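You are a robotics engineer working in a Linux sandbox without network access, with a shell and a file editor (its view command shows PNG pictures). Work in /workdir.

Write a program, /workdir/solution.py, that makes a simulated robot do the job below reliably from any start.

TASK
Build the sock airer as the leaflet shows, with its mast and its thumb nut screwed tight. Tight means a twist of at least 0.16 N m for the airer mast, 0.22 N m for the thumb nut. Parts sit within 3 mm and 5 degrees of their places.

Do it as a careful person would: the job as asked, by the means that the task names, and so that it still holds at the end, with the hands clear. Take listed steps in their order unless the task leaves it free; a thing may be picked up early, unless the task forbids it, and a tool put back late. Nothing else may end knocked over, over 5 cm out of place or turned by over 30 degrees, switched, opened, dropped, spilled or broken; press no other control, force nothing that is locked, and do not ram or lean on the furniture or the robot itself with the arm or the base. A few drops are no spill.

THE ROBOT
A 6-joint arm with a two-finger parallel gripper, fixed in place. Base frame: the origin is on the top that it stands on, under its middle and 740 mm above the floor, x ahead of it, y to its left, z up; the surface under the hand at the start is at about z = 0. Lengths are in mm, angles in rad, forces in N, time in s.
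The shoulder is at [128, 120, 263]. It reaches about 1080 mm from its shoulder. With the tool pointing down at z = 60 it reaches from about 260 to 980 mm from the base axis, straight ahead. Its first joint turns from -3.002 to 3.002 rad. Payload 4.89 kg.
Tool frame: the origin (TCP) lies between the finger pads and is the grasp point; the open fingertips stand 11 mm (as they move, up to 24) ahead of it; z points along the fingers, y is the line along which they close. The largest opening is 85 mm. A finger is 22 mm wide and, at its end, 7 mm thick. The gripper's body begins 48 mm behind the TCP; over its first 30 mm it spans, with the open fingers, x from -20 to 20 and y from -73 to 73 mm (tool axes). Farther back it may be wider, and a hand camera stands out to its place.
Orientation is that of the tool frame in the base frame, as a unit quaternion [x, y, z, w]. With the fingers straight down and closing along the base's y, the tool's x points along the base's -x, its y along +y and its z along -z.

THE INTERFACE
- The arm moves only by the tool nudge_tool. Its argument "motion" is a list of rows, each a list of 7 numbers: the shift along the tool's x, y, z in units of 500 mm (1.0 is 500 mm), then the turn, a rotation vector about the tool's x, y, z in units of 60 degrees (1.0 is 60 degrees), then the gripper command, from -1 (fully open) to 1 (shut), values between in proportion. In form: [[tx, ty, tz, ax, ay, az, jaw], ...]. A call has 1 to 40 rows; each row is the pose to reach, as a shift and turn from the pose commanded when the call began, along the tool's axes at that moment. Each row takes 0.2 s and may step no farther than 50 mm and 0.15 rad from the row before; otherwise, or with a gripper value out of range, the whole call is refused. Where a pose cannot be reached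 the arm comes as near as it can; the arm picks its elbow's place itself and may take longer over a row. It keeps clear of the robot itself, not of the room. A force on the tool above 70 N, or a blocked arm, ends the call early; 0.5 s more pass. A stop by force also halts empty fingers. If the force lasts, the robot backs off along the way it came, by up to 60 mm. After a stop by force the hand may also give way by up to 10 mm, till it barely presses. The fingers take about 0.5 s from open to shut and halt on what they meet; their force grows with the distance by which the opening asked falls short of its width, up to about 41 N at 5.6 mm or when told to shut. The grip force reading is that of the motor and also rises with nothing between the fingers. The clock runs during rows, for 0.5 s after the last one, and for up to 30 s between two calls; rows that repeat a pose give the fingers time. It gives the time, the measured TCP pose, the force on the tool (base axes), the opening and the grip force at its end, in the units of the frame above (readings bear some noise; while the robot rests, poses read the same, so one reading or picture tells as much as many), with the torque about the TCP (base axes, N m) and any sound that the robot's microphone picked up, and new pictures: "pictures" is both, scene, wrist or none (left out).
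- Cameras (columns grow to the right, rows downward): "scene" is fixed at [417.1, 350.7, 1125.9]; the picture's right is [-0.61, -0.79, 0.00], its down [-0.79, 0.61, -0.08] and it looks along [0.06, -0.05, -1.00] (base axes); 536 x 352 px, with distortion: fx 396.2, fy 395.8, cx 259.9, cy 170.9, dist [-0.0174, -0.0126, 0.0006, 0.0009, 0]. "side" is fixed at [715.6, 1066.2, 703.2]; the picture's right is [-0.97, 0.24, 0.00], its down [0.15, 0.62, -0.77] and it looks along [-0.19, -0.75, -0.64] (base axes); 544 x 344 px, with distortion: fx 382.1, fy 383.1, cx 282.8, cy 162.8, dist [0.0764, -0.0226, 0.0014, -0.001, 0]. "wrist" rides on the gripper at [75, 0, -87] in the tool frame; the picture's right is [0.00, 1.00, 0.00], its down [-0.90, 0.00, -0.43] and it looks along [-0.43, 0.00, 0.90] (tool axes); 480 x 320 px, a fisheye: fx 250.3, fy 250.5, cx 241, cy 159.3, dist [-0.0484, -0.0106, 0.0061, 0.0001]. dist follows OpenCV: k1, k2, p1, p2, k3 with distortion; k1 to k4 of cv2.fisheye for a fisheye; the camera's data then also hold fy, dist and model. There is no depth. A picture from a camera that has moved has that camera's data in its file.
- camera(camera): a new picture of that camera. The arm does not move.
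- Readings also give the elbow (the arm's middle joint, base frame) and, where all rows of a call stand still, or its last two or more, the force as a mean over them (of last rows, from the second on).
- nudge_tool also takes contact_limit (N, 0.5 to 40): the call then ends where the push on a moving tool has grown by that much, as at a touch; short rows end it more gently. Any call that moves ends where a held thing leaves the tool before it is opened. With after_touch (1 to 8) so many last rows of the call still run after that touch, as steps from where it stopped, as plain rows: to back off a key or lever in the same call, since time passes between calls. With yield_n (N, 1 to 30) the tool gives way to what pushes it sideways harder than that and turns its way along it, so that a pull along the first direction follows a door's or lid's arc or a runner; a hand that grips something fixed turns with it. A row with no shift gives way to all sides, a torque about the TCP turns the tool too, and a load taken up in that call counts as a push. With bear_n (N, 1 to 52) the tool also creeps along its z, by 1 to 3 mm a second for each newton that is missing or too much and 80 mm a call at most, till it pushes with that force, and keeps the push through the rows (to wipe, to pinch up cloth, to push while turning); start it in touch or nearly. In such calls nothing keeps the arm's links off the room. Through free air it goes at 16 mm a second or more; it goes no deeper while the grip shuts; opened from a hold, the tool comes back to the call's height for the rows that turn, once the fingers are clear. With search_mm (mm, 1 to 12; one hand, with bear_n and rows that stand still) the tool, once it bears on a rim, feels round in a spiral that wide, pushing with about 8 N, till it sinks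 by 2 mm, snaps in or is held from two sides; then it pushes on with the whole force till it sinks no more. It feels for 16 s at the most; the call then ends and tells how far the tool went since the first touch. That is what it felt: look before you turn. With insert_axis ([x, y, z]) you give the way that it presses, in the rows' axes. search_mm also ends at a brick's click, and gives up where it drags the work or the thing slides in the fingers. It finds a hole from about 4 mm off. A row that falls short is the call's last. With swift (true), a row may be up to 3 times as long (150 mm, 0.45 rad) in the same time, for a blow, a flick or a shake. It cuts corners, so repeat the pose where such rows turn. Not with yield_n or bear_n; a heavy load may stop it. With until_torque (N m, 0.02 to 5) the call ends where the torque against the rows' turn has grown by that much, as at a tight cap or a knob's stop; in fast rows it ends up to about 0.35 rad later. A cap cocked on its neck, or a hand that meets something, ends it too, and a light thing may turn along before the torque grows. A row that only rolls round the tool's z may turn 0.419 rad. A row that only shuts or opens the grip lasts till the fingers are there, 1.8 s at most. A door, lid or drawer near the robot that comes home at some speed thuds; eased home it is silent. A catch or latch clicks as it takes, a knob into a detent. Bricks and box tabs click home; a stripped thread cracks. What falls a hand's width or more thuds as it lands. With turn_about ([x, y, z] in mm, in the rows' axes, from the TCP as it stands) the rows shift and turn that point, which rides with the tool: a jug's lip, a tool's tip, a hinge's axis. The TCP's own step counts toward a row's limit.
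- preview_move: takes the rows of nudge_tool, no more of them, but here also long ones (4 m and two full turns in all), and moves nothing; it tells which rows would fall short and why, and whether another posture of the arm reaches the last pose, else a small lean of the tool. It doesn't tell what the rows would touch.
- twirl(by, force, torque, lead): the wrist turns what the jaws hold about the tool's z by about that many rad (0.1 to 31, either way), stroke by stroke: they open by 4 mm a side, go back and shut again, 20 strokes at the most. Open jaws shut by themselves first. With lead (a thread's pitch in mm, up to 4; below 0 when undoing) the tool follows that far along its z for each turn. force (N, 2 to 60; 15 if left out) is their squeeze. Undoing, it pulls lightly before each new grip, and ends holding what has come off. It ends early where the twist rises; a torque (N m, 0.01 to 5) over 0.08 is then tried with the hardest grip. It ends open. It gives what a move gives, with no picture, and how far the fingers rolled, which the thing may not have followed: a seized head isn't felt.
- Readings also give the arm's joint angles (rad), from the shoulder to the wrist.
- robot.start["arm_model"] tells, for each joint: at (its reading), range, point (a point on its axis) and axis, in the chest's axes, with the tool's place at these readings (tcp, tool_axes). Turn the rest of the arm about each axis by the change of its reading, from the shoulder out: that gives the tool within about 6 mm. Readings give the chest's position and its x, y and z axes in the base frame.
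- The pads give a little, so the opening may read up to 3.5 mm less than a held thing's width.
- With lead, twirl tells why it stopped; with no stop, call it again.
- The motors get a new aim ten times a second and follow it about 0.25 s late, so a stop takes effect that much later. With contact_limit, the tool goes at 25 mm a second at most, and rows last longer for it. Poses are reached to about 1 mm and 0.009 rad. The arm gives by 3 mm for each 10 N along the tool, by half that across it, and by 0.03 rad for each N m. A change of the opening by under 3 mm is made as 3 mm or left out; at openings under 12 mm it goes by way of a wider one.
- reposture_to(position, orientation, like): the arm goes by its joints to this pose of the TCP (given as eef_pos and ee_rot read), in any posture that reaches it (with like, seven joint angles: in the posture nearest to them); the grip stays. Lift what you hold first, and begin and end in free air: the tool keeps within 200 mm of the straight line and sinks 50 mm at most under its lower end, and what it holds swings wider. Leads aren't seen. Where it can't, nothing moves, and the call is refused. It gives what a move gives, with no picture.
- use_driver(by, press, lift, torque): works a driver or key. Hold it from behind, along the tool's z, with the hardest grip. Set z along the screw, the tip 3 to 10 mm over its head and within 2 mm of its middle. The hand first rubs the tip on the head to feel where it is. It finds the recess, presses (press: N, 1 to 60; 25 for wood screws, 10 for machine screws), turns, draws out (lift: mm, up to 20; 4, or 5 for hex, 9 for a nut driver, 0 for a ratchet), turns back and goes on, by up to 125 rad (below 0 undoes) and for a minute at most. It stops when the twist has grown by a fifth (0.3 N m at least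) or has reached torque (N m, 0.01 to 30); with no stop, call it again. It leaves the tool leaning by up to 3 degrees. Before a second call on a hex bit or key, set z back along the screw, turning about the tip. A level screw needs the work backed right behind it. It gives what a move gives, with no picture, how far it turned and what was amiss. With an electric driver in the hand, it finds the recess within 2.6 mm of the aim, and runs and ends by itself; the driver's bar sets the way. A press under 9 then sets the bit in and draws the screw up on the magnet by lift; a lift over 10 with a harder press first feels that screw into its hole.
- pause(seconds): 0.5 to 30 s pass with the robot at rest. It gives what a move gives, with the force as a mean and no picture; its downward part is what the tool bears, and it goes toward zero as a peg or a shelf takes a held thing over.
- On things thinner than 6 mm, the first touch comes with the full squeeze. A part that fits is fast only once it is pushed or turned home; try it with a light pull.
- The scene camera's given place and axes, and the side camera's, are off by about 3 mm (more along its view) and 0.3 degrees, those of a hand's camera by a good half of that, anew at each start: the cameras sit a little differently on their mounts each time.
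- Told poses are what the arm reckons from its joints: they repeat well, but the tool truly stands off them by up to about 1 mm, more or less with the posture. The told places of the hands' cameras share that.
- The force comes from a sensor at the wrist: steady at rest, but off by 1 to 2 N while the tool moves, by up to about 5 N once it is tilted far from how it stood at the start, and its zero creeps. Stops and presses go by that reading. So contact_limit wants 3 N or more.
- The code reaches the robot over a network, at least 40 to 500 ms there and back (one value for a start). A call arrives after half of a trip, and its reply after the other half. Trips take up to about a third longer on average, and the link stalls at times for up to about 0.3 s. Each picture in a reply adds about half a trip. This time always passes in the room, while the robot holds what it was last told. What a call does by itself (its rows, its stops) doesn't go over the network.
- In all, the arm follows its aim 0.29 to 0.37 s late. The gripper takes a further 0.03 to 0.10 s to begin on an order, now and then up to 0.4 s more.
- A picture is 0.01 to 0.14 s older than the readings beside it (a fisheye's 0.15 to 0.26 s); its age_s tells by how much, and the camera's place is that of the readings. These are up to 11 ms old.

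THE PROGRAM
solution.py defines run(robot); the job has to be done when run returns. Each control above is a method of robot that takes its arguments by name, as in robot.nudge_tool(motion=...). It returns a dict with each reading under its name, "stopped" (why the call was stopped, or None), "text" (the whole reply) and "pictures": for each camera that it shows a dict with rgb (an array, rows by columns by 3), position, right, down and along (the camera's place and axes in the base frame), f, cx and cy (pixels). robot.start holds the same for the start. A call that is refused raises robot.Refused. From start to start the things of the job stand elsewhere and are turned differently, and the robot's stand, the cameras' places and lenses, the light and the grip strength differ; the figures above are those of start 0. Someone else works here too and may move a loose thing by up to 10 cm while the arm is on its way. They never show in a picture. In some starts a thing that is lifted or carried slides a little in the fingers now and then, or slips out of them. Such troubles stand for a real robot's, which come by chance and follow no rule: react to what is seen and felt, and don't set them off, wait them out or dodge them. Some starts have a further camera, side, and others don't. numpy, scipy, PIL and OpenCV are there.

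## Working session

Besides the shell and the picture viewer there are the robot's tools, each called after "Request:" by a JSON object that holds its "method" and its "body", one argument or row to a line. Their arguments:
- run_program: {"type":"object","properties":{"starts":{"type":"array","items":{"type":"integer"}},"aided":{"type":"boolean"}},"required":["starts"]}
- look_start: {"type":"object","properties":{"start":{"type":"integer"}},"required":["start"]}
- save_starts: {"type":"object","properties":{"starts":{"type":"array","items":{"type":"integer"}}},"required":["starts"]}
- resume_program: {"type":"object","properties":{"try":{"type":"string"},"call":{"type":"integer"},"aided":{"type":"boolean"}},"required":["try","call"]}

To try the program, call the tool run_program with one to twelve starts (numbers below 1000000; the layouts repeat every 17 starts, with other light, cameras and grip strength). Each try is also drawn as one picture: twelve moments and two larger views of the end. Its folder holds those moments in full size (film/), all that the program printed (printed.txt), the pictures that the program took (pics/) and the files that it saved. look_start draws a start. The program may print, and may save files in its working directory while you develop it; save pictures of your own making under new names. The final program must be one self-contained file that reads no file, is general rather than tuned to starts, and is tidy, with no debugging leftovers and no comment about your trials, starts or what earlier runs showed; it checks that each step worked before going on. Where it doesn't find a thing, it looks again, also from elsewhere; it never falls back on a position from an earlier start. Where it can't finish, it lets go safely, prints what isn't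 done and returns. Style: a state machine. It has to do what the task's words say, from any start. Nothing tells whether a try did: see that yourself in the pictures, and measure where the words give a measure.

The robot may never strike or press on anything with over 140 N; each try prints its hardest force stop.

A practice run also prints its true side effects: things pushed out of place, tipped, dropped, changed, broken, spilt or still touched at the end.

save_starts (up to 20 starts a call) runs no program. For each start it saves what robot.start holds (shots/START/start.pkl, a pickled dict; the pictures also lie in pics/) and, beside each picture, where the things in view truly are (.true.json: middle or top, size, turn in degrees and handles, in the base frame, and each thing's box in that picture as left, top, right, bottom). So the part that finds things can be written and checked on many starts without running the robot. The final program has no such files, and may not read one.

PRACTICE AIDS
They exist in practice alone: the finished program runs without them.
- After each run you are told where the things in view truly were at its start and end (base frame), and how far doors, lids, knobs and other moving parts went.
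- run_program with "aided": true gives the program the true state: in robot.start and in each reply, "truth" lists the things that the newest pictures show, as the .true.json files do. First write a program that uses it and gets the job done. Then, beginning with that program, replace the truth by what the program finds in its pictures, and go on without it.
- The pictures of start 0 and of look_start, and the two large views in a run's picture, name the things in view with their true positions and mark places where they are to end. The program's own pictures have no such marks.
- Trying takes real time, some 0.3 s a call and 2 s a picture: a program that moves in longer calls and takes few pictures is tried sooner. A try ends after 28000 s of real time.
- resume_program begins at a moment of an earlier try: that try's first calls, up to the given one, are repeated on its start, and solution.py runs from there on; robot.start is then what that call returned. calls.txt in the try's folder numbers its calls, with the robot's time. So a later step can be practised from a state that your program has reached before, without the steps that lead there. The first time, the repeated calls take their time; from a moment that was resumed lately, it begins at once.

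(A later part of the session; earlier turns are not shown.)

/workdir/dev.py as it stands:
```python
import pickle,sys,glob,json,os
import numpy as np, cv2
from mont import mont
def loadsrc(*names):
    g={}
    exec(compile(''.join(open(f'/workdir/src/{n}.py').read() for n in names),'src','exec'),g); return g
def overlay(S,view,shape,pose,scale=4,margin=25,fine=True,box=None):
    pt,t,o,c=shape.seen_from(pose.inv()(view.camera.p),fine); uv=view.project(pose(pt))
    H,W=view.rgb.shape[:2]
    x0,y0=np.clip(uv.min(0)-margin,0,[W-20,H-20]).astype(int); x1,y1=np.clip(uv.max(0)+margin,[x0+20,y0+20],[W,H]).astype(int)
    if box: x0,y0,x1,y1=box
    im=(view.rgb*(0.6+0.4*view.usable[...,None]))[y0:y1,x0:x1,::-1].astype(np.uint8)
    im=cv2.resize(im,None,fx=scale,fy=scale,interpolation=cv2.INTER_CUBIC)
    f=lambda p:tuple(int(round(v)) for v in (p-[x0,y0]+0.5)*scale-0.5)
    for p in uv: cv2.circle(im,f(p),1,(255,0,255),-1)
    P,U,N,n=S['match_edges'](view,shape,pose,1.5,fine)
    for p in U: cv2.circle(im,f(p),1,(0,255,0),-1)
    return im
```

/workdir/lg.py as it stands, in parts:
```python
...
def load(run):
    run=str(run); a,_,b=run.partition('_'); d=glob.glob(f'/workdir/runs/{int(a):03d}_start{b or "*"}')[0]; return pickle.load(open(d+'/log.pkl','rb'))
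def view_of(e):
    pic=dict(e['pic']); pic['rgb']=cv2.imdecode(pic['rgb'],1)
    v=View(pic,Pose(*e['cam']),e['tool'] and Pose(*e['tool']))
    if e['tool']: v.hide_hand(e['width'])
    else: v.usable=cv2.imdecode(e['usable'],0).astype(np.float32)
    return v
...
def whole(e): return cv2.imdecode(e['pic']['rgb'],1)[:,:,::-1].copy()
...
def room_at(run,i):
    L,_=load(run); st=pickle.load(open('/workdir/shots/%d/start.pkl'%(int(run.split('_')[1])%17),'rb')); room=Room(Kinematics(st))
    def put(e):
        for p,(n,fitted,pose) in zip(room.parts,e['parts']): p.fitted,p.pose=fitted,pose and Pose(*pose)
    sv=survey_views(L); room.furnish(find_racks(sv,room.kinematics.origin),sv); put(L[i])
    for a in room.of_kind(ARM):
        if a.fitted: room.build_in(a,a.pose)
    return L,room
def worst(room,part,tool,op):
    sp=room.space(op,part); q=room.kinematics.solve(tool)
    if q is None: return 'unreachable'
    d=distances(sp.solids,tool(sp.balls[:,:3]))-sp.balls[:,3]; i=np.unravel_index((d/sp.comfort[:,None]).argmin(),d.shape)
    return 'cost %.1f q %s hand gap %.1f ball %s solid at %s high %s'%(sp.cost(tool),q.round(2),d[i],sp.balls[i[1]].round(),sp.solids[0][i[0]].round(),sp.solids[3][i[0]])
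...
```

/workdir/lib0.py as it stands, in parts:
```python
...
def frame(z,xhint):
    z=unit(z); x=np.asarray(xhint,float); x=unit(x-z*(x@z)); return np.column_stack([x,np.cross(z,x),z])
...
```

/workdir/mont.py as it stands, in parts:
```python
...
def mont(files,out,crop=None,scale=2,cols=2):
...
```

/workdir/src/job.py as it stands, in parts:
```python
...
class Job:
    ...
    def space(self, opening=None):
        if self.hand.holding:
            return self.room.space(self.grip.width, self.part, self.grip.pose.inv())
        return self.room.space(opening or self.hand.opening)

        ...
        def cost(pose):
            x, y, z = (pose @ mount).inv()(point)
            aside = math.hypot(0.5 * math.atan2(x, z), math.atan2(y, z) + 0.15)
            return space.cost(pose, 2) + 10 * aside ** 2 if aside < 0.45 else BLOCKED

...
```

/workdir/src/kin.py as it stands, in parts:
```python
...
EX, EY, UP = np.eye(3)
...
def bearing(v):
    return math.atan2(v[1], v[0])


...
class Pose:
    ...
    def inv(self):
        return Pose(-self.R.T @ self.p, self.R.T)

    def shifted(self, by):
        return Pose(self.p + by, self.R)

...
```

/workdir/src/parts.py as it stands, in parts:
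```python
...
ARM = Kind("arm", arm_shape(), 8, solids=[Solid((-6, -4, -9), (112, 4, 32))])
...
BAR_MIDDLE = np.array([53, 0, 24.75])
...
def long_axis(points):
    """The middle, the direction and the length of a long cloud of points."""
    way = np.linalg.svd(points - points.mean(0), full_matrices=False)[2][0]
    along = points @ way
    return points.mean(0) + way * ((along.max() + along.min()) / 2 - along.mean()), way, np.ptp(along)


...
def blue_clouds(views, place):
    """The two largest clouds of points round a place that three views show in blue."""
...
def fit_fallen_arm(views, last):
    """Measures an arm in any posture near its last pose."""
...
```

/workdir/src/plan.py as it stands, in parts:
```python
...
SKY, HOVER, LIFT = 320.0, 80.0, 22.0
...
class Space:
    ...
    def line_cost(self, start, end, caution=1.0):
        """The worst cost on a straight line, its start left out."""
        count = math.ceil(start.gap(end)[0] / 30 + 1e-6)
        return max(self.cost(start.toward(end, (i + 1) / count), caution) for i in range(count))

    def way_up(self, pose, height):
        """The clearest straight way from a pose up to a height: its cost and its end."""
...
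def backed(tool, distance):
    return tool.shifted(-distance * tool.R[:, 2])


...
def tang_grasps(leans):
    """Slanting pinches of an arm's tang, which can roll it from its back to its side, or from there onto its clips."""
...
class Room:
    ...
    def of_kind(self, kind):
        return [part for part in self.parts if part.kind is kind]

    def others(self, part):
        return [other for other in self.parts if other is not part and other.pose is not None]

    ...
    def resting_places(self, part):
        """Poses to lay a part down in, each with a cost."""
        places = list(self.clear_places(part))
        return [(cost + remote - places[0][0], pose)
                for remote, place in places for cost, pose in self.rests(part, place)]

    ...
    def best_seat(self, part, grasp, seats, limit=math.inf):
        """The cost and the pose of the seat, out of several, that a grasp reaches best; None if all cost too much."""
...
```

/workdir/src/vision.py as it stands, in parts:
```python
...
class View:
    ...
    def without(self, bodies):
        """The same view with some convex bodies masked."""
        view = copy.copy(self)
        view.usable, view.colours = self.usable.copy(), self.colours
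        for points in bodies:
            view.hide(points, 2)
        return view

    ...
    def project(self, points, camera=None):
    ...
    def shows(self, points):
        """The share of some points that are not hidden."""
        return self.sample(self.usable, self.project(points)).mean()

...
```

View /workdir/v/b.png

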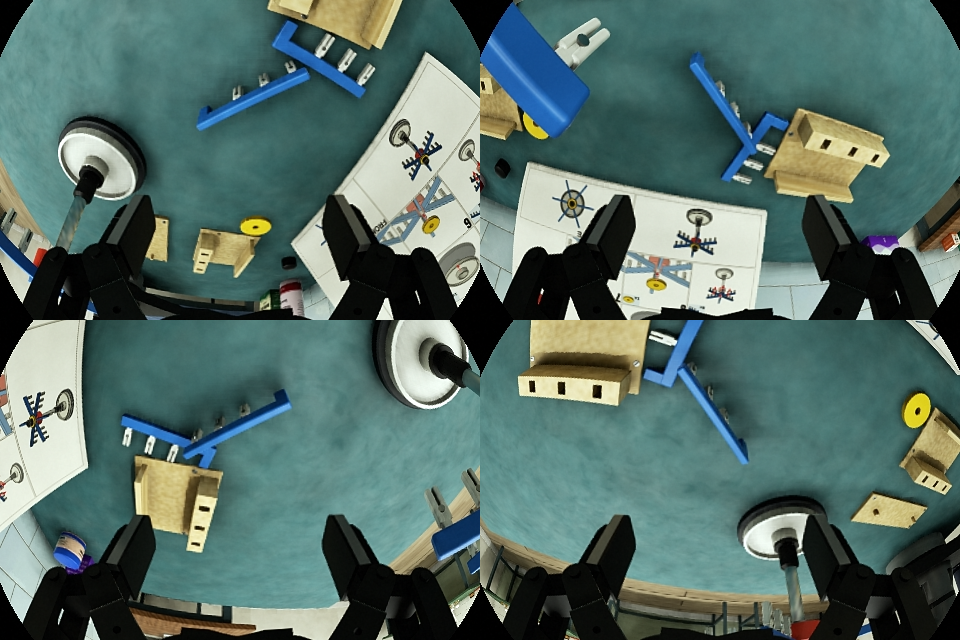

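```bash
cd /workdir; sed -n 371,384p runs/047_start12/log.txt | cut -c1-150; python3 lg.py 47_12 95 96 97 98; python3 - <<'E'
from lg import *
L,room=room_at('47_12',95)
part=[a for a in room.of_kind(ARM) if not a.fitted and a.pose.R[2,2]<.99][0]
twins = [other.pose(ARM.shape.edges[:, 0]) for other in room.others(part) if other.kind is ARM]
for rng in ((91,95),(95,99)):
    views=[view_of(L[i]).without(twins) for i in range(*rng)]
    for c in blue_clouds(views,part.pose(BAR_MIDDLE)):
        m,w,l=long_axis(c); print(len(c),m,w,l,[round(float(v.shows(c)),2) for v in views])
E
```

```text
      fallen 0.73 916 mid [512. 257.  17.] x [ 0.93 -0.27 -0.26] z [-0.3  -0.95 -0.08] tilt 95 truth [ 0.9  0.1 -1.1] tilt 90 3 s
LOOK arm call 294 t 682
    view 95 wrist_view call 297 tcp [536.2 275.4 180.5]
    view 96 wrist_view call 299 tcp [446.2 237.1 180.5]
    view 97 wrist_view call 301 tcp [516.  224.7 179.8]
    view 98 wrist_view call 303 tcp [527.8 252.8 179.8]
      fallen 0.00 0 mid [512. 257.  17.] x [ 0.93 -0.27 -0.26] z [-0.3  -0.95 -0.08] tilt 95 truth [ 0.9  0.1 -1.1] tilt 90 0 s
  TROUBLE Missing('the arm is not where it was')
RECOVER arm call 303 t 704
SEEK arm call 305 t 707
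    view 99 scene_view call 306 tcp [527.6 252.8 260. ]
    view 100 wrist_view call 309 tcp [556.8 -56.1 319.4]
    view 101 scene_view call 310 tcp [556.8 -56.1 319.4]
    view 102 wrist_view call 312 tcp [552.1  93.4 320.2]
3958 [512.04 257.85  18.47] [-0.92  0.34  0.18] 124.21683113298133 [1.0, 1.0, 1.0, 1.0]
2356 [512.81 257.99  16.71] [-0.92  0.34  0.2 ] 122.35212408746372 [1.0, 0.73, 1.0, 1.0]
```

View /workdir/v/a.png

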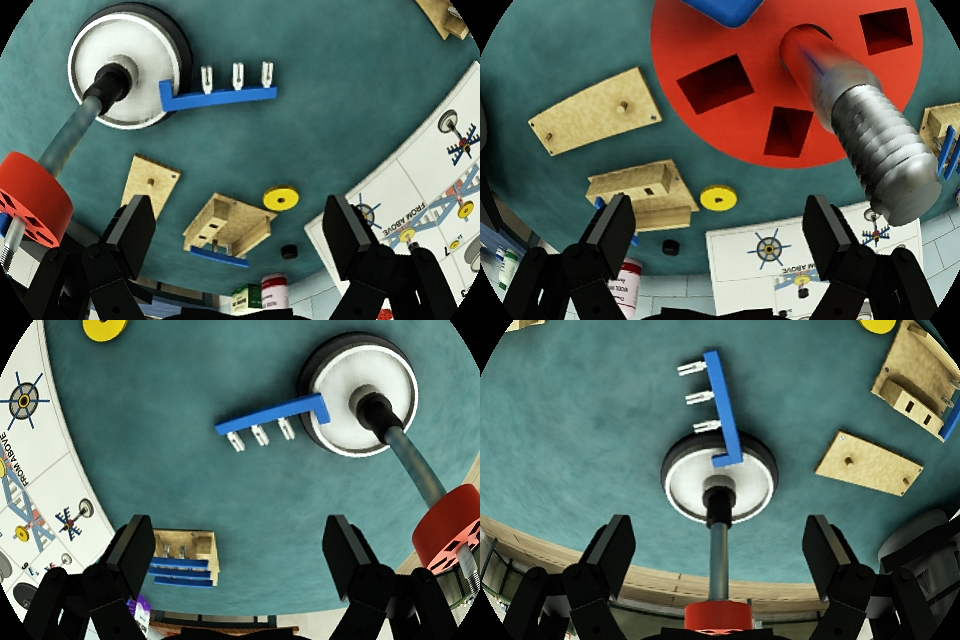

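```bash
cd /workdir; python3 - <<'E'
from lg import *
L,room=room_at('47_12',95)
part=[a for a in room.of_kind(ARM) if not a.fitted and a.pose.R[2,2]<.99][0]
twins = [other.pose(ARM.shape.edges[:, 0]) for other in room.others(part) if other.kind is ARM]
views=[view_of(L[i]).without(twins) for i in range(95,99)]
f=fit_fallen_arm(views,part.pose); print(f.share,f.count,f.pose(BAR_MIDDLE))
for v in views:
    print(v.usable.mean(), v.camera.p)
print(L[98]['fallen'][0])
E
sed -n 140,340p src/vision.py
```

```text
0.0 0 [511.75 257.    16.73]
0.7320443 [563.44 367.45 240.33]
0.67195964 [400.81 321.4  240.73]
0.7261784 [446.57 158.4  239.6 ]
0.73852867 [609.43 201.86 239.24]
4
            "grey": np.maximum(neutral * ramp(-level, -1.45, -1.2), black),
            "metal": neutral,
            "black": black,
            "wood": wood,
            "table": table * (1 - black),
            "ground": np.maximum(table * (1 - black), wood),
        }


def told_camera(picture):
    return Pose(picture["position"], np.column_stack([picture[key] for key in ("right", "down", "along")]))


# ---------------------------------------------------------------- shapes and their fit to pictures

OUTLINE, CREASE, HOLE = range(3)


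class Shape:
    """A thing's edges in its own frame. Each is a point, a tangent and the normals of its two faces."""

    def __init__(self, rounding=0.0):
        self.rounding = rounding
        self.edges, self.kinds, self.colours, self.drums = np.zeros((0, 4, 3)), [], [], []

    def prism(self, corners, low, high, colour, kind=OUTLINE, pitch=2.0, frame=Pose()):
        """Adds a prism over an anticlockwise outline; of a hole, only the upper rim."""
        corners = np.array([(x, y, 0.0) for x, y in corners])
        sides = np.roll(corners, -1, 0) - corners
        normals = np.array([np.cross(unit(side), UP) for side in sides])
        rows = []
        for i, (corner, side, normal) in enumerate(zip(corners, sides, normals)):
            count = max(1, int(np.linalg.norm(side) / pitch))
            margin = 0.5 if count == 1 else 1.5 / np.linalg.norm(side)
            for t in np.linspace(margin, 1 - margin, count):
                point = corner + t * side
                rows.append((point + high * UP, unit(side), UP, -normal if kind == HOLE else normal, kind))
                if kind != HOLE:
                    rows.append((point + low * UP, unit(side), -UP, normal, OUTLINE))
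            if kind != HOLE:
                rows += [(corner + z * UP, UP, normals[i - 1], normal, OUTLINE)
                         for z in np.arange(low + 1.5, high - 1, pitch)]
        edges = np.array([row[:4] for row in rows]) @ frame.R.T
        edges[:, 0] += frame.p
        self.edges = np.vstack([self.edges, edges])
        self.kinds += [row[4] for row in rows]
        self.colours += [colour] * len(rows)
        return self

    def cylinder(self, diameter, low, high, colour, kind=OUTLINE):
        count = int(np.clip(diameter * 1.5, 24, 110))
        radius = diameter / 2 * (1 + 2.5 / count ** 2)
        if kind != HOLE:
            self.drums.append((diameter / 2, low, high))
        corners = [radius * heading(2 * math.pi * i / count)[:2] for i in range(count)]
        return self.prism(corners, low, high, colour, kind)

    def seen_from(self, eye, inner):
        """Points, tangents, outward directions and colours of the edges that show from the eye."""
        (point, tangent, first, second), kind = np.moveaxis(self.edges, 1, 0), np.array(self.kinds)
        sight = eye - point
        sight /= np.linalg.norm(sight, axis=1)[:, None]
        front, other = (sight * first).sum(1) > 0, (sight * second).sum(1) > 0
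        outline = (front != other) & (kind != HOLE)
        if len(self.drums) > 1:
            index = np.flatnonzero(outline)
            steps = np.r_[-np.arange(1, 60, 1.5), np.arange(1, 60, 1.5)]
            line = point[index, None] + steps[:, None] * sight[index, None]
            radius, z = np.hypot(line[..., 0], line[..., 1]), line[..., 2]
            for drum, low, high in self.drums:
                outline[index[((radius < drum - 0.3) & (z > low + 0.2) & (z < high - 0.2)).any(1)]] = False
        across = np.cross(tangent, sight)
        across *= (np.sign((across * (first + second)).sum(1)) / (np.linalg.norm(across, axis=1) + 1e-9))[:, None]
        square = outline & ((first * second).sum(1) < 0.5)
        point = point + self.rounding * square[:, None] * (across - first - second)
        keep = outline | (inner & front & ((kind == HOLE) | (other & (kind == CREASE))))
        outward = np.where(outline[:, None], first + second, second)
        return point[keep], tangent[keep], outward[keep], np.array(self.colours)[keep]


def match_edges(view, shape, pose, reach, fine):
    """Pairs a shape's edges with the picture's: by colour from afar, by contrast when fine.

    Gives the shape's points, the pixels found for them, the normals there, and how many were sought.
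    """
    point, tangent, outward, colour = shape.seen_from(pose.inv()(view.camera.p), fine)
    uv = view.project(pose(point))
    along = view.project(pose(point + 0.3 * tangent)) - uv
    along /= np.linalg.norm(along, axis=1)[:, None] + 1e-9
    normal = np.column_stack([along[:, 1], -along[:, 0]])
    normal *= np.sign(((view.project(pose(point + 0.3 * outward)) - uv) * normal).sum(1) + 1e-12)[:, None]
    shown = view.sample(view.usable, uv) > 0.99 if len(uv) else np.zeros(0, bool)
    point, uv, along, normal, colour = (a[shown] for a in (point, uv, along, normal, colour))
    if not len(point):
        return point, uv, normal, 0
    offsets = np.arange(-reach - 3, reach + 3.01, 0.5)
    line = uv[:, None] + offsets[:, None] * normal[:, None]
    match = np.zeros(line.shape[:2], np.float32)
    for name in set(colour):
        match[colour == name] = view.sample(view.colours[name], line[colour == name])
    inside, outside = match[:, :-8], match[:, 8:]
    if fine:
        profile = sum(view.sample(view.rgb, line + shift * along[:, None]) for shift in (-0.8, 0, 0.8)) / 3
        strength = np.linalg.norm(profile[:, 5:-3] - profile[:, 3:-5], axis=2)
        strength /= 8 + 0.2 * profile.mean((1, 2))[:, None]
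        score = strength * (0.15 + inside) * (1.2 - 0.6 * outside)
    else:
        strength = score = (inside - outside + match[:, 2:-6] - match[:, 6:-2]) / 3
    offsets = offsets[4:-4]
    score = score * (view.sample(view.usable, line[:, 4:-4]) > 0.5) * np.exp(-0.35 * (offsets / reach) ** 2)
    peaks = (strength[:, 1:-1] >= strength[:, :-2]) & (strength[:, 1:-1] >= strength[:, 2:])
    best = 1 + np.argmax(score[:, 1:-1] * peaks, 1)
    index = np.arange(len(best))
    before, peak, after = (strength[index, best + i] for i in (-1, 0, 1))
    offset = offsets[best] + np.clip(0.25 * (after - before) / (2 * peak - before - after + 1e-6), -0.5, 0.5)
    good = peaks[index, best - 1] & (score[index, best] > 0.17)
    return point[good], (uv + offset[:, None] * normal)[good], normal[good], len(point)


@dataclass
class Fit:
    """A fitted pose, with the share and the number of edge points that the pictures bear out."""
    pose: Pose
    share: float
    count: int

    def good(self, share=0.42):
        return self.share >= share and self.count >= 18


FINE = [(3, True), (2, True), (1.5, True), (1.5, True)]
NEAR = [(9, False), (5, False)] + FINE
WIDE = [(16, False)] + NEAR


def descend(views, shape, poses, unknowns, stages, doubt=0.5):
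    """Moves a shape till its edges lie on those in some views. Gives the unknowns and the fit.

    poses(x) gives the shape's pose for each view, from unknowns x that are each about 1 at the most.
    The greater the doubt in the edges, the nearer x stays to zero. Blur may widen the whole outline
    by a fraction of a pixel, which is fitted too.
    """
    def misses(x):
        return np.concatenate([((view.project(pose(point)) - uv) * normal).sum(1) + 0.3 * x[-1]
                               for view, pose, (point, uv, normal, _) in zip(views, poses(x[:-1]), pairs)])

    x = np.zeros(unknowns + 1)
    for reach, fine in stages:
        pairs = [match_edges(view, shape, pose, reach, fine) for view, pose in zip(views, poses(x[:-1]))]
        if min(len(pair[0]) for pair in pairs) < 8:
            return x[:-1], Fit(poses(x[:-1])[0], 0.0, 0)
        for _ in range(4):
            miss = misses(x)
            slope = np.array([(misses(x + 1e-3 * e) - miss) / 1e-3 for e in np.eye(len(x))])
            weighted = slope / (1 + (miss / (0.3 * reach)) ** 2) / (doubt * reach) ** 2
            x = x - np.linalg.solve(weighted @ slope.T + np.eye(len(x)), weighted @ miss + x)
    count = int((np.abs(misses(x)) < 0.9).sum())
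    return x[:-1], Fit(poses(x[:-1])[0], count / sum(pair[3] for pair in pairs), count)


def fit_jointly(views, shape, pose, slack, stages, about):
    """Measures a shape near a pose, in one view or several.

    slack is how far it may be off, in mm along and rad round the axes of the frame `about`;
    a zero holds that freedom fixed.
    """
    steps, local = np.diag(slack)[np.flatnonzero(slack)], about.inv() @ pose

    def moved(x):
        step = x @ steps
        return [about @ Pose(step[:3], turn(step[3:])) @ local] * len(views)

    return descend(views, shape, moved, len(steps), stages)[1]


def fit_shape(view, shape, pose, slack, stages=WIDE, about=None):
    """Measures a shape in one view, with its slack in the base's axes unless told otherwise."""
    fit = fit_jointly([view], shape, pose, slack, stages, about or Pose(pose.p))
    if fit.share < 0.85 and stages is not FINE:
        fine = fit_jointly([view], shape, pose, slack, FINE, about or Pose(pose.p))
        return fine if fine.count > 1.1 * fit.count else fit
    return fit


def best_fit(fits):
    return max(fits, key=lambda fit: fit.share * fit.count)


def fit_mount(views, shape, pose):
    """The correction of the hand camera's pose that makes several views of one level thing agree, and its fit."""
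    def correction(x):
        return Pose(x[:3] * (2.5, 2.5, 3), turn(0.004 * x[3:6]))

    def placed(x):
        return pose.shifted(10 * (x[6] * EX + x[7] * EY))

    def seen(x):
        return [view.camera @ (view.camera @ correction(x)).inv() @ placed(x) for view in views]

    x, fit = descend(views, shape, seen, 8, WIDE + FINE, 1.5)
    return correction(x), replace(fit, pose=placed(x))
```

```bash
cd /workdir; cat t60.py; grep -n -E "view .*call (5[0-6][0-9])" runs/047_start10/log.txt | head -30; cat tr.py
```

```text
from lg import *
import time
run,i,kind=sys.argv[1],int(sys.argv[2]),sys.argv[3]; L,room=room_at(run,i)
part=[a for a in room.parts if a.kind.name==kind and not a.fitted][0]
print(part.middle,part.pose.R[:,2],room.frame.inv()(part.middle),'reach',np.hypot(*(part.middle-room.kinematics.origin)[:2]))
seats=room.resting_places(part)
print([ (round(c,1),p.round()) for c,p in room.clear_places(part)])
rows=[]
for g in grasps(part.kind):
    tool=part.pose@g.pose
    if tool.R[2,2]>-0.4: continue
    sp=room.space(g.opening,part); shut=room.space(part.kind.width,part)
    a=3*max(-tool.R[2,0]-0.4,0); b=sp.cost(tool); c=shut.cost(tool)
    if b+c>60: continue
    s=room.best_seat(part,g,seats)
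    rows.append((g.cost+a+b+c+s[0],g.cost,a,b,c,s[0],s[1] and s[1].R[2,2].round(1),g.pose.p.round(),tool.R[:,2],tool.R[2,0]))
for r in sorted(rows,key=lambda r:r[0])[:25]: print('%.1f g%.1f cam%.1f open%.1f shut%.1f seat%.1f'%r[:6],*r[6:])
537:    view 136 wrist_view call 500 tcp [729.8 -90.5  31.5]
544:    view 137 wrist_view call 509 tcp [772.9 -79.1 175.8]
545:    view 138 wrist_view call 511 tcp [746.7 -64.  175.2]
546:    view 139 wrist_view call 513 tcp [731.5 -89.6 175.1]
547:    view 140 wrist_view call 515 tcp [ 757.6 -105.8  174.7]
549:    view 141 wrist_view call 517 tcp [755.  -86.6 105.2]
552:    view 142 wrist_view call 520 tcp [ 754.7 -110.6   29.7]
558:    view 143 wrist_view call 530 tcp [772.7 -80.  175.7]
559:    view 144 wrist_view call 532 tcp [747.2 -62.9 175.5]
560:    view 145 wrist_view call 534 tcp [730.4 -90.3 175.7]
561:    view 146 wrist_view call 536 tcp [ 757.8 -105.5  174.5]
563:    view 147 wrist_view call 538 tcp [ 755.6 -108.2  105.5]
566:    view 148 wrist_view call 541 tcp [ 754.6 -106.6   29.5]
573:    view 149 wrist_view call 551 tcp [772.9 -79.3 175.4]
574:    view 150 wrist_view call 553 tcp [746.5 -63.6 175.4]
575:    view 151 wrist_view call 555 tcp [731.3 -89.7 174.8]
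576:    view 152 wrist_view call 557 tcp [ 757.2 -105.2  175.9]
578:    view 153 wrist_view call 559 tcp [ 755.7 -108.2  105.7]
581:    view 154 wrist_view call 562 tcp [ 755.3 -106.5   30.5]
from lg import *
L,T=load(sys.argv[1])
for t in T[int(sys.argv[2])-1:int(sys.argv[3])]:
    o=t[3]
    if t[1]!='camera': print(t[0],t[1][:5],{k:v for k,v in t[2].items() if k!='insert_axis'} or '',o.get('time'),o.get('eef_pos'),'F',o.get('contact_force'),'T',o.get('torque'),o.get('gripper_width'),(o.get('stopped') or '')[:60],t[4][:90])
```

```bash
cd /workdir; python3 t60.py 47_10 153 arm; python3 - <<'E'
from lg import *
L,room=room_at('47_10',153)
part=[a for a in room.of_kind(ARM) if not a.fitted][0]
for g in tang_grasps((45,40)):
    tool=part.pose@g.pose
    if tool.R[2,2]>-.4: continue
    sp=room.space(26,part); shut=room.space(8,part)
    print(tool.p.round(),tool.R[:,2],tool.R[:,0],worst(room,part,tool,26)); print('   ', shut.cost(tool.shifted(LIFT*UP)), sp.line_cost(tool,backed(tool,HOVER)), sp.way_up(backed(tool,HOVER),280)[0], room.best_seat(part,g,room.resting_places(part))[0])
E
```

```text
[752.86 -83.89   4.17] [ 1. -0.  0.] [-177.47 -332.15    4.17] reach 698.0307523365195
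[(np.float64(0.1), array([755., -76.,   0.])), (np.float64(0.9), array([455., -77.,   0.])), (np.float64(1.2), array([655., -76.,   0.]))]
6.6 g5.0 cam0.0 open0.6 shut1.0 seat0.0 1.0 [ 0. 22. 18.] [-0.64  0.   -0.77] 0.6427876096865391
6.6 g5.0 cam0.0 open0.6 shut1.0 seat0.0 1.0 [ 0. 22. 19.] [-0.71  0.   -0.71] 0.7071067811865474
9.7 g6.0 cam0.7 open1.3 shut1.7 seat0.0 1.0 [ 0. 22. 18.] [-0.64  0.   -0.77] -0.6427876096865391
10.1 g6.0 cam0.9 open1.4 shut1.8 seat0.0 1.0 [ 0. 22. 19.] [-0.71  0.   -0.71] -0.7071067811865474
13.6 g2.2 cam0.0 open0.6 shut0.8 seat10.0 0.0 [20. 22. 25.] [ 0.  0. -1.] 0.0
13.6 g2.2 cam0.0 open0.6 shut0.8 seat10.0 0.0 [20. 22. 25.] [ 0.  0. -1.] 0.0
13.6 g3.2 cam0.0 open0.1 shut0.3 seat10.0 0.0 [23. 24. 25.] [-0.   -0.26 -0.97] 0.25881904510252074
13.6 g3.2 cam0.0 open0.1 shut0.3 seat10.0 0.0 [23. 24. 25.] [-0.   -0.26 -0.97] -0.25881904510252074
14.6 g4.2 cam0.0 open0.1 shut0.3 seat10.0 0.0 [27. 24. 25.] [-0.   -0.5  -0.87] 0.49999999999999994
14.6 g4.2 cam0.0 open0.1 shut0.3 seat10.0 0.0 [61. 24. 25.] [-0.   -0.5  -0.87] 0.49999999999999994
14.6 g4.2 cam0.0 open0.1 shut0.3 seat10.0 0.0 [91. 24. 25.] [-0.   -0.5  -0.87] 0.49999999999999994
14.7 g3.2 cam0.0 open0.8 shut0.8 seat10.0 0.0 [20. 22. 25.] [ 0.  0. -1.] 0.0
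14.7 g3.2 cam0.0 open0.8 shut0.8 seat10.0 0.0 [20. 22. 25.] [ 0.  0. -1.] 0.0
14.8 g4.2 cam0.0 open0.3 shut0.3 seat10.0 0.0 [23. 24. 25.] [-0.   -0.26 -0.97] 0.25881904510252074
14.8 g4.2 cam0.0 open0.3 shut0.3 seat10.0 0.0 [23. 24. 25.] [-0.   -0.26 -0.97] -0.25881904510252074
14.9 g4.2 cam0.3 open0.1 shut0.3 seat10.0 0.0 [27. 24. 25.] [-0.   -0.5  -0.87] -0.49999999999999994
14.9 g4.2 cam0.3 open0.1 shut0.3 seat10.0 0.0 [61. 24. 25.] [-0.   -0.5  -0.87] -0.49999999999999994
14.9 g4.2 cam0.3 open0.1 shut0.3 seat10.0 0.0 [91. 24. 25.] [-0.   -0.5  -0.87] -0.49999999999999994
15.7 g5.2 cam0.0 open0.2 shut0.3 seat10.0 0.0 [29. 22. 25.] [-0.   -0.71 -0.71] 0.7071067811865476
15.7 g5.2 cam0.0 open0.2 shut0.3 seat10.0 0.0 [64. 22. 25.] [-0.   -0.71 -0.71] 0.7071067811865476
15.7 g5.2 cam0.0 open0.2 shut0.3 seat10.0 0.0 [94. 22. 25.] [-0.   -0.71 -0.71] 0.7071067811865476
15.8 g5.2 cam0.0 open0.3 shut0.3 seat10.0 0.0 [27. 24. 25.] [-0.   -0.5  -0.87] 0.49999999999999994
15.8 g5.2 cam0.0 open0.3 shut0.3 seat10.0 0.0 [61. 24. 25.] [-0.   -0.5  -0.87] 0.49999999999999994
15.8 g5.2 cam0.0 open0.3 shut0.3 seat10.0 0.0 [91. 24. 25.] [-0.   -0.5  -0.87] 0.49999999999999994
16.1 g5.2 cam0.3 open0.3 shut0.3 seat10.0 0.0 [27. 24. 25.] [-0.   -0.5  -0.87] -0.49999999999999994
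[ 750. -129.   26.] [-0.71  0.   -0.71] [ 0.71 -0.   -0.71] cost 1.4 q [-0.3   1.31  0.53  1.08  1.78  2.93] hand gap 1.2 ball [ 11. -13.  24.   0.] solid at [0. 0. 0.] high [2000. 2000.    0.]
    0.7537965774536133 inf inf 0.0
[ 750. -129.   26.] [-0.71  0.   -0.71] [-0.71  0.    0.71] cost 0.6 q [-0.3   1.31  0.53  1.08  1.78 -0.22] hand gap 1.2 ball [-11. -13.  24.   0.] solid at [0. 0. 0.] high [2000. 2000.    0.]
    0.0 inf inf 0.0
[ 749. -128.   26.] [-0.64  0.   -0.77] [ 0.77 -0.   -0.64] cost 1.3 q [-0.31  1.22  0.71  1.25  1.77  2.9 ] hand gap 1.2 ball [ 11. -13.  24.   0.] solid at [0. 0. 0.] high [2000. 2000.    0.]
    0.6805641055107117 inf 2.8976536273956297 0.0
[ 749. -128.   26.] [-0.64  0.   -0.77] [-0.77  0.    0.64] cost 0.6 q [-0.31  1.22  0.71  1.25  1.77 -0.24] hand gap 1.2 ball [-11. -13.  24.   0.] solid at [0. 0. 0.] high [2000. 2000.    0.]
    0.0 inf 2.1836802840232847 0.0
```

```bash
cd /workdir; grep -n -A40 "fallen 0.76 960" runs/047_start8/log.txt | cut -c1-200 | head -36; python3 - <<'E'
from lg import *
for s in range(8,17):
    L,room=room_at('47_%d'%s,20)
    print(s,'robot in frame',room.frame.inv()(room.kinematics.origin).round(),'frame yaw %.0f'%math.degrees(bearing(room.frame.R[:,0])),'foot',room.frame.inv()(room.foot.pose.p).round())
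E
```

```text
681:      fallen 0.76 960 mid [504. 541.  34.] x [1.   0.02 0.  ] z [0. 0. 1.] tilt 0 truth [ 0.4  1.4 -1. ] tilt 0 2 s
682-    view 208 wrist_view call 723 tcp [476.4 541.4 122.6]
683-      fit arm 0.95 292 moved [-1.33 -0.18  0.  ] [0.  0.  0.3] at [450.1 540.4   9. ]
684-GRASP arm call 723 t 1504
685-    view 209 wrist_view call 726 tcp [474.4 540.7  47.1]
686-      fit arm 0.77 223 moved [0.97 0.06 0.  ] [ 0.   0.  -0.3] at [451.  540.5   9. ]
687-    grip [25.  0. 34.] [ 0.  0. -1.] open 26 cost 0.0 w 7.8 aside False rough False
688-AIM arm call 729 t 1513
689-  TROUBLE Slipped('it slipped out of the fingers')
690-    #730 nudge_tool [502.8, 488.8, 319.7] F [-0.5, 0.2, 0.0] w 0.0 | stopped in row 8: the held thing left the tool; the commanded pose is now t // heard: thud 
691-    grip [25.  0. 34.] [ 0.  0. -1.] seat [450.53 539.67   9.  ]
692-RECOVER arm call 730 t 1516
693-LOOK arm call 732 t 1518
694-    view 210 wrist_view call 734 tcp [517.5 509.3 177.5]
695-    view 211 wrist_view call 736 tcp [499.6 481.6 178. ]
696-    view 212 wrist_view call 738 tcp [527.3 463.4 177.5]
697-    view 213 wrist_view call 740 tcp [544.7 491.  176.8]
698-      fallen 0.00 0 mid [531. 485.  25.] x [ 0.99 -0.13 -0.  ] z [ 0.   -0.01  1.  ] tilt 0 truth [195.5 -54.8 -10.1] tilt 0 0 s
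699-  TROUBLE Missing('the arm is not where it was')
700-RECOVER arm call 740 t 1534
701-SEEK arm call 742 t 1536
702-    view 214 scene_view call 743 tcp [544.4 491.2 257.4]
703-    view 215 wrist_view call 746 tcp [559.3 -26.  320.3]
704-    view 216 scene_view call 747 tcp [559.3 -26.  320.3]
705-    view 217 wrist_view call 749 tcp [544.2 123.7 319.5]
706-    view 218 wrist_view call 751 tcp [485.9 260.9 319.2]
707-    view 219 wrist_view call 753 tcp [390.4 375.  320.1]
708-    view 220 wrist_view call 755 tcp [265.2 456.5 319.9]
709-    view 221 scene_view call 756 tcp [265.2 456.5 319.9]
710-    view 222 wrist_view call 758 tcp [611.  464.6 319.6]
711-    view 223 wrist_view call 760 tcp [723.8 280.2 320.1]
712-    view 224 wrist_view call 762 tcp [965.3 484.2 124.1]
713-    view 225 wrist_view call 764 tcp [1011.3  323.8  283.1]
714-      fallen 0.00 0 mid [1087.  438.   47.] x [0.95 0.32 0.  ] z [0. 0. 1.] tilt 0 truth [ 531.3  313.  -153.5] tilt 3 0 s
715-  TROUBLE Trouble('the arm is nowhere to be seen')
716-RECOVER arm call 764 t 1568
8 robot in frame [ 435. -273.  263.] frame yaw -135 foot [ 63. -26.   0.]
9 robot in frame [ 465. -367.  263.] frame yaw -180 foot [ 41. -88.   0.]
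10 robot in frame [ 515. -418.  263.] frame yaw -180 foot [  -9. -102.    0.]
11 robot in frame [ 481. -324.  263.] frame yaw -135 foot [ -17. -234.    0.]
12 robot in frame [ 534. -276.  263.] frame yaw -135 foot [  49. -238.    0.]
13 robot in frame [-526. -356.  263.] frame yaw -90 foot [-37. -18.   0.]
14 robot in frame [ 533. -376.  263.] frame yaw -135 foot [ 58. -36.   0.]
15 robot in frame [ 433. -271.  263.] frame yaw -135 foot [-55. -83.   0.]
16 robot in frame [ 483. -273.  263.] frame yaw -135 foot [ -34. -159.    0.]
```

```bash
cd /workdir; python3 - <<'E'
from lg import *
ims=[]
for s,i in ((8,216),(11,0),(13,0),(10,0)):
    L,room=room_at('47_%d'%s,20)
    v=view_of(L[i]); im=whole(L[i])
    for y,c in ((-430,(255,0,0)),(-520,(255,255,0))):
        uv=v.project(room.frame(np.array([(x,y,0) for x in range(-620,621,40)]))); cv2.polylines(im,[uv.round().astype(np.int32)],False,c,1)
    for x in (-620,620):
        uv=v.project(room.frame(np.array([(x,y,0) for y in range(-430,301,40)]))); cv2.polylines(im,[uv.round().astype(np.int32)],False,(255,0,0),1)
    ims.append(im)
mont(ims,'v/a.png',scale=1,cols=2)
E
```

```text
(no output)
```

View /workdir/v/a.png

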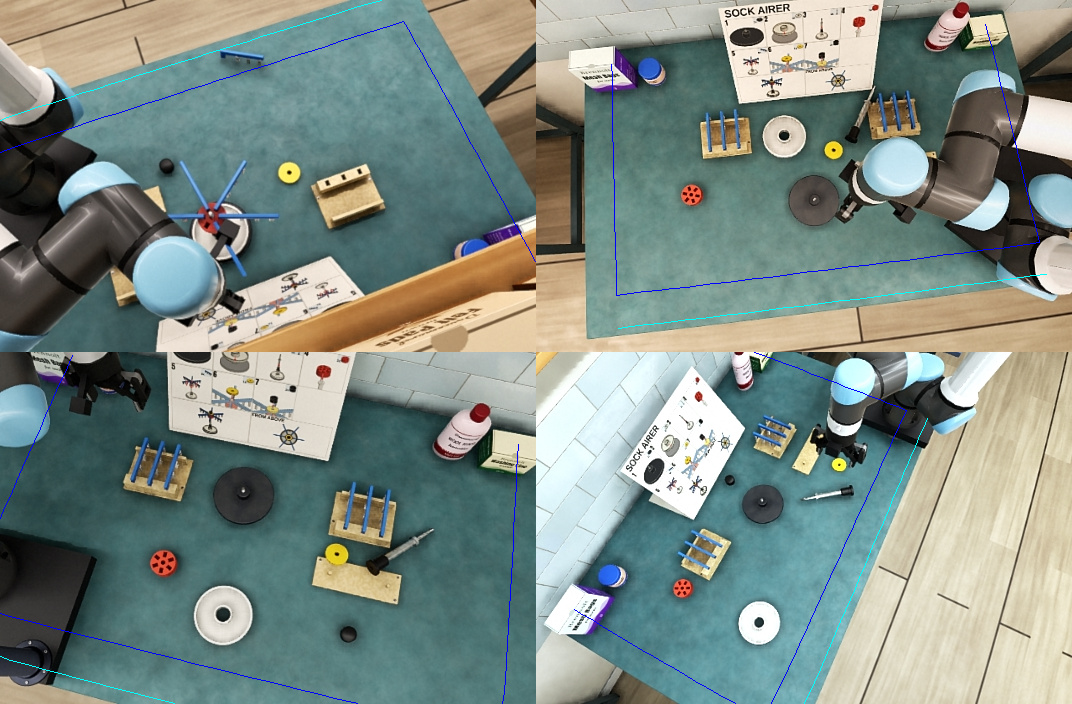

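```bash
cd /workdir; python3 - <<'E'
from lg import *
for s,name in ((8,'foot'),(12,'foot'),(13,'leaflet')):
    L,T=load('47_%d'%s); last=None
    for i,e in enumerate(L):
        t=[t for t in e['truth'] or [] if name in t['name']]
        if not t: continue
        c=np.r_[t[0]['centre'][:2],t[0].get('turn',0) or 0]
        if last is None or np.abs(c-last).max()>1.5: print(s,i,e['state'],e['part'],'call',e['call'],c); last=c
E
```

```text
8 0 SURVEY foot call 2 [497.  90.   0.]
8 37 CHECK mast call 102 [491.  95.   0.]
12 0 SURVEY foot call 2 [428. 318.   0.]
12 37 CHECK mast call 115 [422. 316.   0.]
13 0 SURVEY foot call 2 [ 633. -463.    0.]
13 75 LOOK arm call 259 [ 652. -462.    0.]
```

```bash
cd /workdir; grep -n -A34 "DROP mast" runs/047_start8/log.txt | grep -v "      fit" | head -50 | cut -c1-220; python3 tr.py 47_8 88 102; python3 tr.py 47_12 102 115;  python3 tr.py 47_13 240 259
```

```text
89:  DROP mast at r 87 z 119 arms 0 view 23 -> r 133 z 15 tilt 93 frame [ 152. -125.]
90-  TROUBLE Slipped('test')
91-    grip [16.17 -4.33 77.95] [-0.95  0.25 -0.17] seat [497.79  88.98  14.  ]
92-RECOVER mast call 64 t 134
93-SEEK mast call 66 t 136
94-    view 23 scene_view call 67 tcp [417.7  90.4 204.3]
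95-    view 24 wrist_view call 69 tcp [560.3 -26.  319.2]
96-    view 25 scene_view call 70 tcp [560.3 -26.  319.2]
97-    view 26 wrist_view call 72 tcp [543.9 124.2 319.7]
98-    view 27 wrist_view call 74 tcp [486.5 259.8 320.6]
99-    view 28 wrist_view call 76 tcp [390.1 375.5 318.7]
100-    view 29 wrist_view call 78 tcp [265.  456.  319.6]
101-    view 30 scene_view call 79 tcp [265.  456.  319.6]
102-    view 31 wrist_view call 81 tcp [611.1 464.7 321.1]
103-    view 32 wrist_view call 83 tcp [723.7 280.9 319.7]
104-    view 33 wrist_view call 85 tcp [372.9 116.7 152.5]
111-LOOK mast call 85 t 159
112-    view 34 wrist_view call 87 tcp [387.7  85.8 107.7]
115-GRASP mast call 87 t 163
116-    view 35 wrist_view call 90 tcp [385.7 119.5  37. ]
119-    grip [16.17 -4.33 64.95] [-0.95  0.25 -0.17] open 36 cost 2.2 w 17.8 aside False rough False
120-AIM mast call 93 t 173
121-    view 36 wrist_view call 95 tcp [498.1 106.7 140.5]
--
148:  OUTCOME ok 1 DROP mast at r 87 z 119 arms 0 view 23 -> r 133 z 15 tilt 93 frame [ 152. -125.]
149-CHOOSE mast call 122 t 342
150-LOOK crown call 122 t 342
151-    view 41 wrist_view call 124 tcp [659.4 167.9 103.1]
159-GRASP crown call 124 t 345
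160-    view 42 wrist_view call 127 tcp [657.6 166.   28.1]
168-    grip [ 0.   0.  23.4] [ 0.  0. -1.] open 78 cost 0.0 w 57.7 aside False rough False
169-AIM crown call 130 t 354
170-  DROP crown at r 134 z 320 arms 0 view 43 -> r 147 z 12 tilt 180 frame [-79.  13.]
171-  TROUBLE Slipped('test')
172-    #131 nudge_tool [577.1, 126.2, 319.9] F [0.4, 0.3, -0.7] w 82.5 |  // heard: thud 
173-    grip [ 0.   0.  23.4] [ 0.  0. -1.] seat [498.69  91.32  42.  ]
174-RECOVER crown call 134 t 359
175-SEEK crown call 136 t 360
176-    view 43 scene_view call 137 tcp [577.3 126.3 319.7]
177-    view 44 wrist_view call 139 tcp [558.6 -25.6 320.9]
178-    view 45 scene_view call 140 tcp [558.6 -25.6 320.9]
179-    view 46 wrist_view call 142 tcp [544.9 123.5 320.2]
180-    view 47 wrist_view call 144 tcp [486.7 261.  319.6]
181-    view 48 wrist_view call 146 tcp [390.6 375.8 319.2]
182-    view 49 wrist_view call 148 tcp [264.7 455.3 320.2]
88 nudge  177.5 [394.5, 97.0, 108.1] F [0.3, -0.2, 0.2] T [0.0, 0.05, 0.01] 36.6  mean force: [0.4, 0.3, 0.03]
89 nudge {'contact_limit': 5.0} 181.7 [385.7, 119.5, 37.0] F [0.8, -0.2, -0.1] T [0.02, 0.13, 0.05] 36.6  
91 nudge {'contact_limit': 5.0} 183.5 [384.8, 120.9, 32.6] F [0.5, 0.3, 0.1] T [-0.06, 0.08, 0.03] 36.3  
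92 nudge  185.1 [384.8, 120.8, 32.7] F [0.8, 0.6, 0.0] T [-0.04, 0.08, 0.02] 17.8  mean force: [0.35, 0.03, 0.36]
93 nudge  186.8 [391.1, 102.0, 109.1] F [0.7, 0.4, -1.5] T [-0.03, 0.12, 0.0] 17.8  
94 nudge  190.1 [498.1, 106.7, 140.5] F [-0.1, 0.7, -0.9] T [-0.08, 0.03, -0.01] 17.8  mean force: [0.38, 0.59, -0.62]
96 nudge  194.1 [498.1, 107.5, 131.4] F [0.1, 1.0, 1.6] T [0.36, 0.1, -0.02] 17.8  
97 nudge {'contact_limit': 6} 195.7 [498.7, 107.8, 116.1] F [0.2, 1.6, 1.5] T [0.34, 0.09, -0.05] 17.8  
98 nudge {'contact_limit': 4} 197.0 [499.0, 107.4, 114.0] F [-0.6, 0.9, 1.6] T [0.24, 0.15, -0.09] 17.8 stopped in row 2: the force on the tool changed by as much a 
99 nudge {'bear_n': 8, 'search_mm': 4} 216.5 [491.5, 111.4, 106.6] F [4.4, 2.4, -1.9] T [0.29, 0.07, 0.06] 17.8  mean force: [0.34, 1.47, 6.92] / the tool went since the first touch: [-5.7, 4.7, -0.1]
100 nudge  218.5 [491.6, 111.4, 106.6] F [0.1, 1.3, 2.0] T [0.29, 0.09, -0.04] 36.3  mean force: [0.1, 1.41, 2.11]
101 nudge  220.0 [491.6, 160.1, 116.3] F [-0.1, 0.9, 1.8] T [0.26, 0.07, -0.01] 36.3  
102 nudge {'contact_limit': 5.0} 243.3 [497.3, 491.9, 30.7] F [-0.9, 0.7, 0.6] T [-0.04, -0.14, 0.09] 36.4  
103 nudge  245.0 [497.2, 492.0, 30.8] F [-0.7, 0.7, 0.4] T [0.02, -0.1, 0.08] 17.6  mean force: [-0.83, 0.65, 0.65]
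104 nudge  246.9 [499.5, 513.9, 106.1] F [-1.0, 0.1, -0.7] T [0.01, -0.16, 0.04] 17.6  
105 nudge  253.4 [426.2, 336.3, 153.4] F [-1.1, 1.6, -1.0] T [-0.17, -0.18, 0.01] 17.6  
106 nudge  255.1 [421.4, 329.4, 154.8] F [-1.0, 1.1, -0.5] T [-0.11, -0.16, 0.04] 17.6  mean force: [-0.97, 1.02, -0.85]
108 nudge  259.2 [422.8, 328.2, 145.9] F [-4.1, 2.5, 0.8] T [0.14, -0.18, 0.36] 17.6  
109 nudge {'contact_limit': 6} 261.1 [422.1, 328.2, 131.6] F [-4.1, 2.8, 1.1] T [0.11, -0.15, 0.36] 17.6  
110 nudge {'contact_limit': 4} 262.7 [422.4, 328.4, 128.7] F [-3.7, 3.2, 0.9] T [0.16, -0.18, 0.32] 17.6 stopped in row 3: the force on the tool changed by as much a 
111 nudge {'bear_n': 8, 'search_mm': 4} 282.2 [415.1, 328.0, 119.5] F [1.7, 8.0, 7.3] T [0.2, -0.39, 0.39] 17.6  mean force: [-4.5, 3.16, 7.28] / the tool went since the first touch: [-6.2, -2.5, -0.5]
112 nudge  284.3 [415.2, 328.1, 119.5] F [-3.6, 2.6, 1.5] T [0.11, -0.14, 0.32] 36.4  mean force: [-3.63, 2.61, 1.56]
113 nudge  286.1 [390.6, 367.3, 133.6] F [-3.7, 2.5, 1.2] T [0.09, -0.2, 0.33] 36.4  
114 nudge  287.6 [392.5, 369.8, 135.6] F [-4.1, 2.8, 1.1] T [0.05, -0.2, 0.36] 36.4  
240 nudge  593.0 [288.7, -422.6, 124.1] F [1.0, -0.3, 2.1] T [-0.06, 0.3, 0.07] 85.2  
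242 nudge  598.2 [370.5, -585.6, 125.1] F [0.7, 0.9, 0.5] T [-0.2, 0.1, 0.07] 85.2  mean force: [0.62, 1.06, 1.04]
244 nudge  606.5 [472.7, -576.2, 97.6] F [2.1, 1.1, 1.8] T [-0.39, 0.35, 0.16] 26.0  mean force: [2.17, 0.71, 1.73]
246 nudge  609.4 [472.9, -576.2, 96.7] F [1.3, 0.6, 2.4] T [-0.4, 0.32, 0.13] 26.0  mean force: [1.35, 0.78, 2.2]
247 nudge {'contact_limit': 5.0} 613.6 [510.2, -527.5, 51.9] F [1.7, -0.3, 2.4] T [-0.31, 0.35, 0.22] 26.0  
249 nudge {'contact_limit': 5.0} 615.6 [513.5, -525.9, 49.9] F [1.6, 0.5, 2.0] T [-0.35, 0.3, 0.17] 26.0  
250 nudge  617.1 [513.4, -526.6, 53.1] F [2.9, -0.9, 9.2] T [0.08, 0.4, 0.3] 12.0  mean force: [2.3, -0.2, 8.14]
251 nudge  619.0 [484.0, -562.0, 105.8] F [2.4, 0.6, 2.2] T [-0.37, 0.42, 0.22] 8.4  
252 nudge  620.4 [484.5, -564.2, 109.3] F [1.7, 0.4, 1.1] T [-0.27, 0.28, 0.17] 8.4  
253 nudge  627.6 [249.3, -458.9, 319.2] F [1.8, 1.5, 0.7] T [-0.27, 0.2, 0.18] 8.4  
254 nudge  632.6 [127.2, -413.9, 126.7] F [0.9, 1.4, 2.0] T [-0.27, -0.08, 0.15] 8.4  
255 nudge {'contact_limit': 4} 637.1 [128.4, -413.5, 47.0] F [0.8, 1.3, 2.6] T [-0.33, -0.05, 0.18] 8.0 stopped in row 15: the force on the tool changed by as much  
256 nudge  638.7 [128.4, -413.5, 47.0] F [0.8, 1.8, 2.1] T [-0.32, -0.1, 0.18] 26.0  mean force: [0.85, 1.54, 2.02]
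257 nudge  640.3 [177.9, -441.5, 103.9] F [1.2, 1.3, 1.0] T [-0.22, 0.05, 0.14] 26.0  
258 nudge  645.6 [388.4, -744.1, 145.4] F [-0.6, 1.2, 0.2] T [-0.17, -0.06, 0.0] 26.0  mean force: [-0.31, 0.92, 0.46]
```

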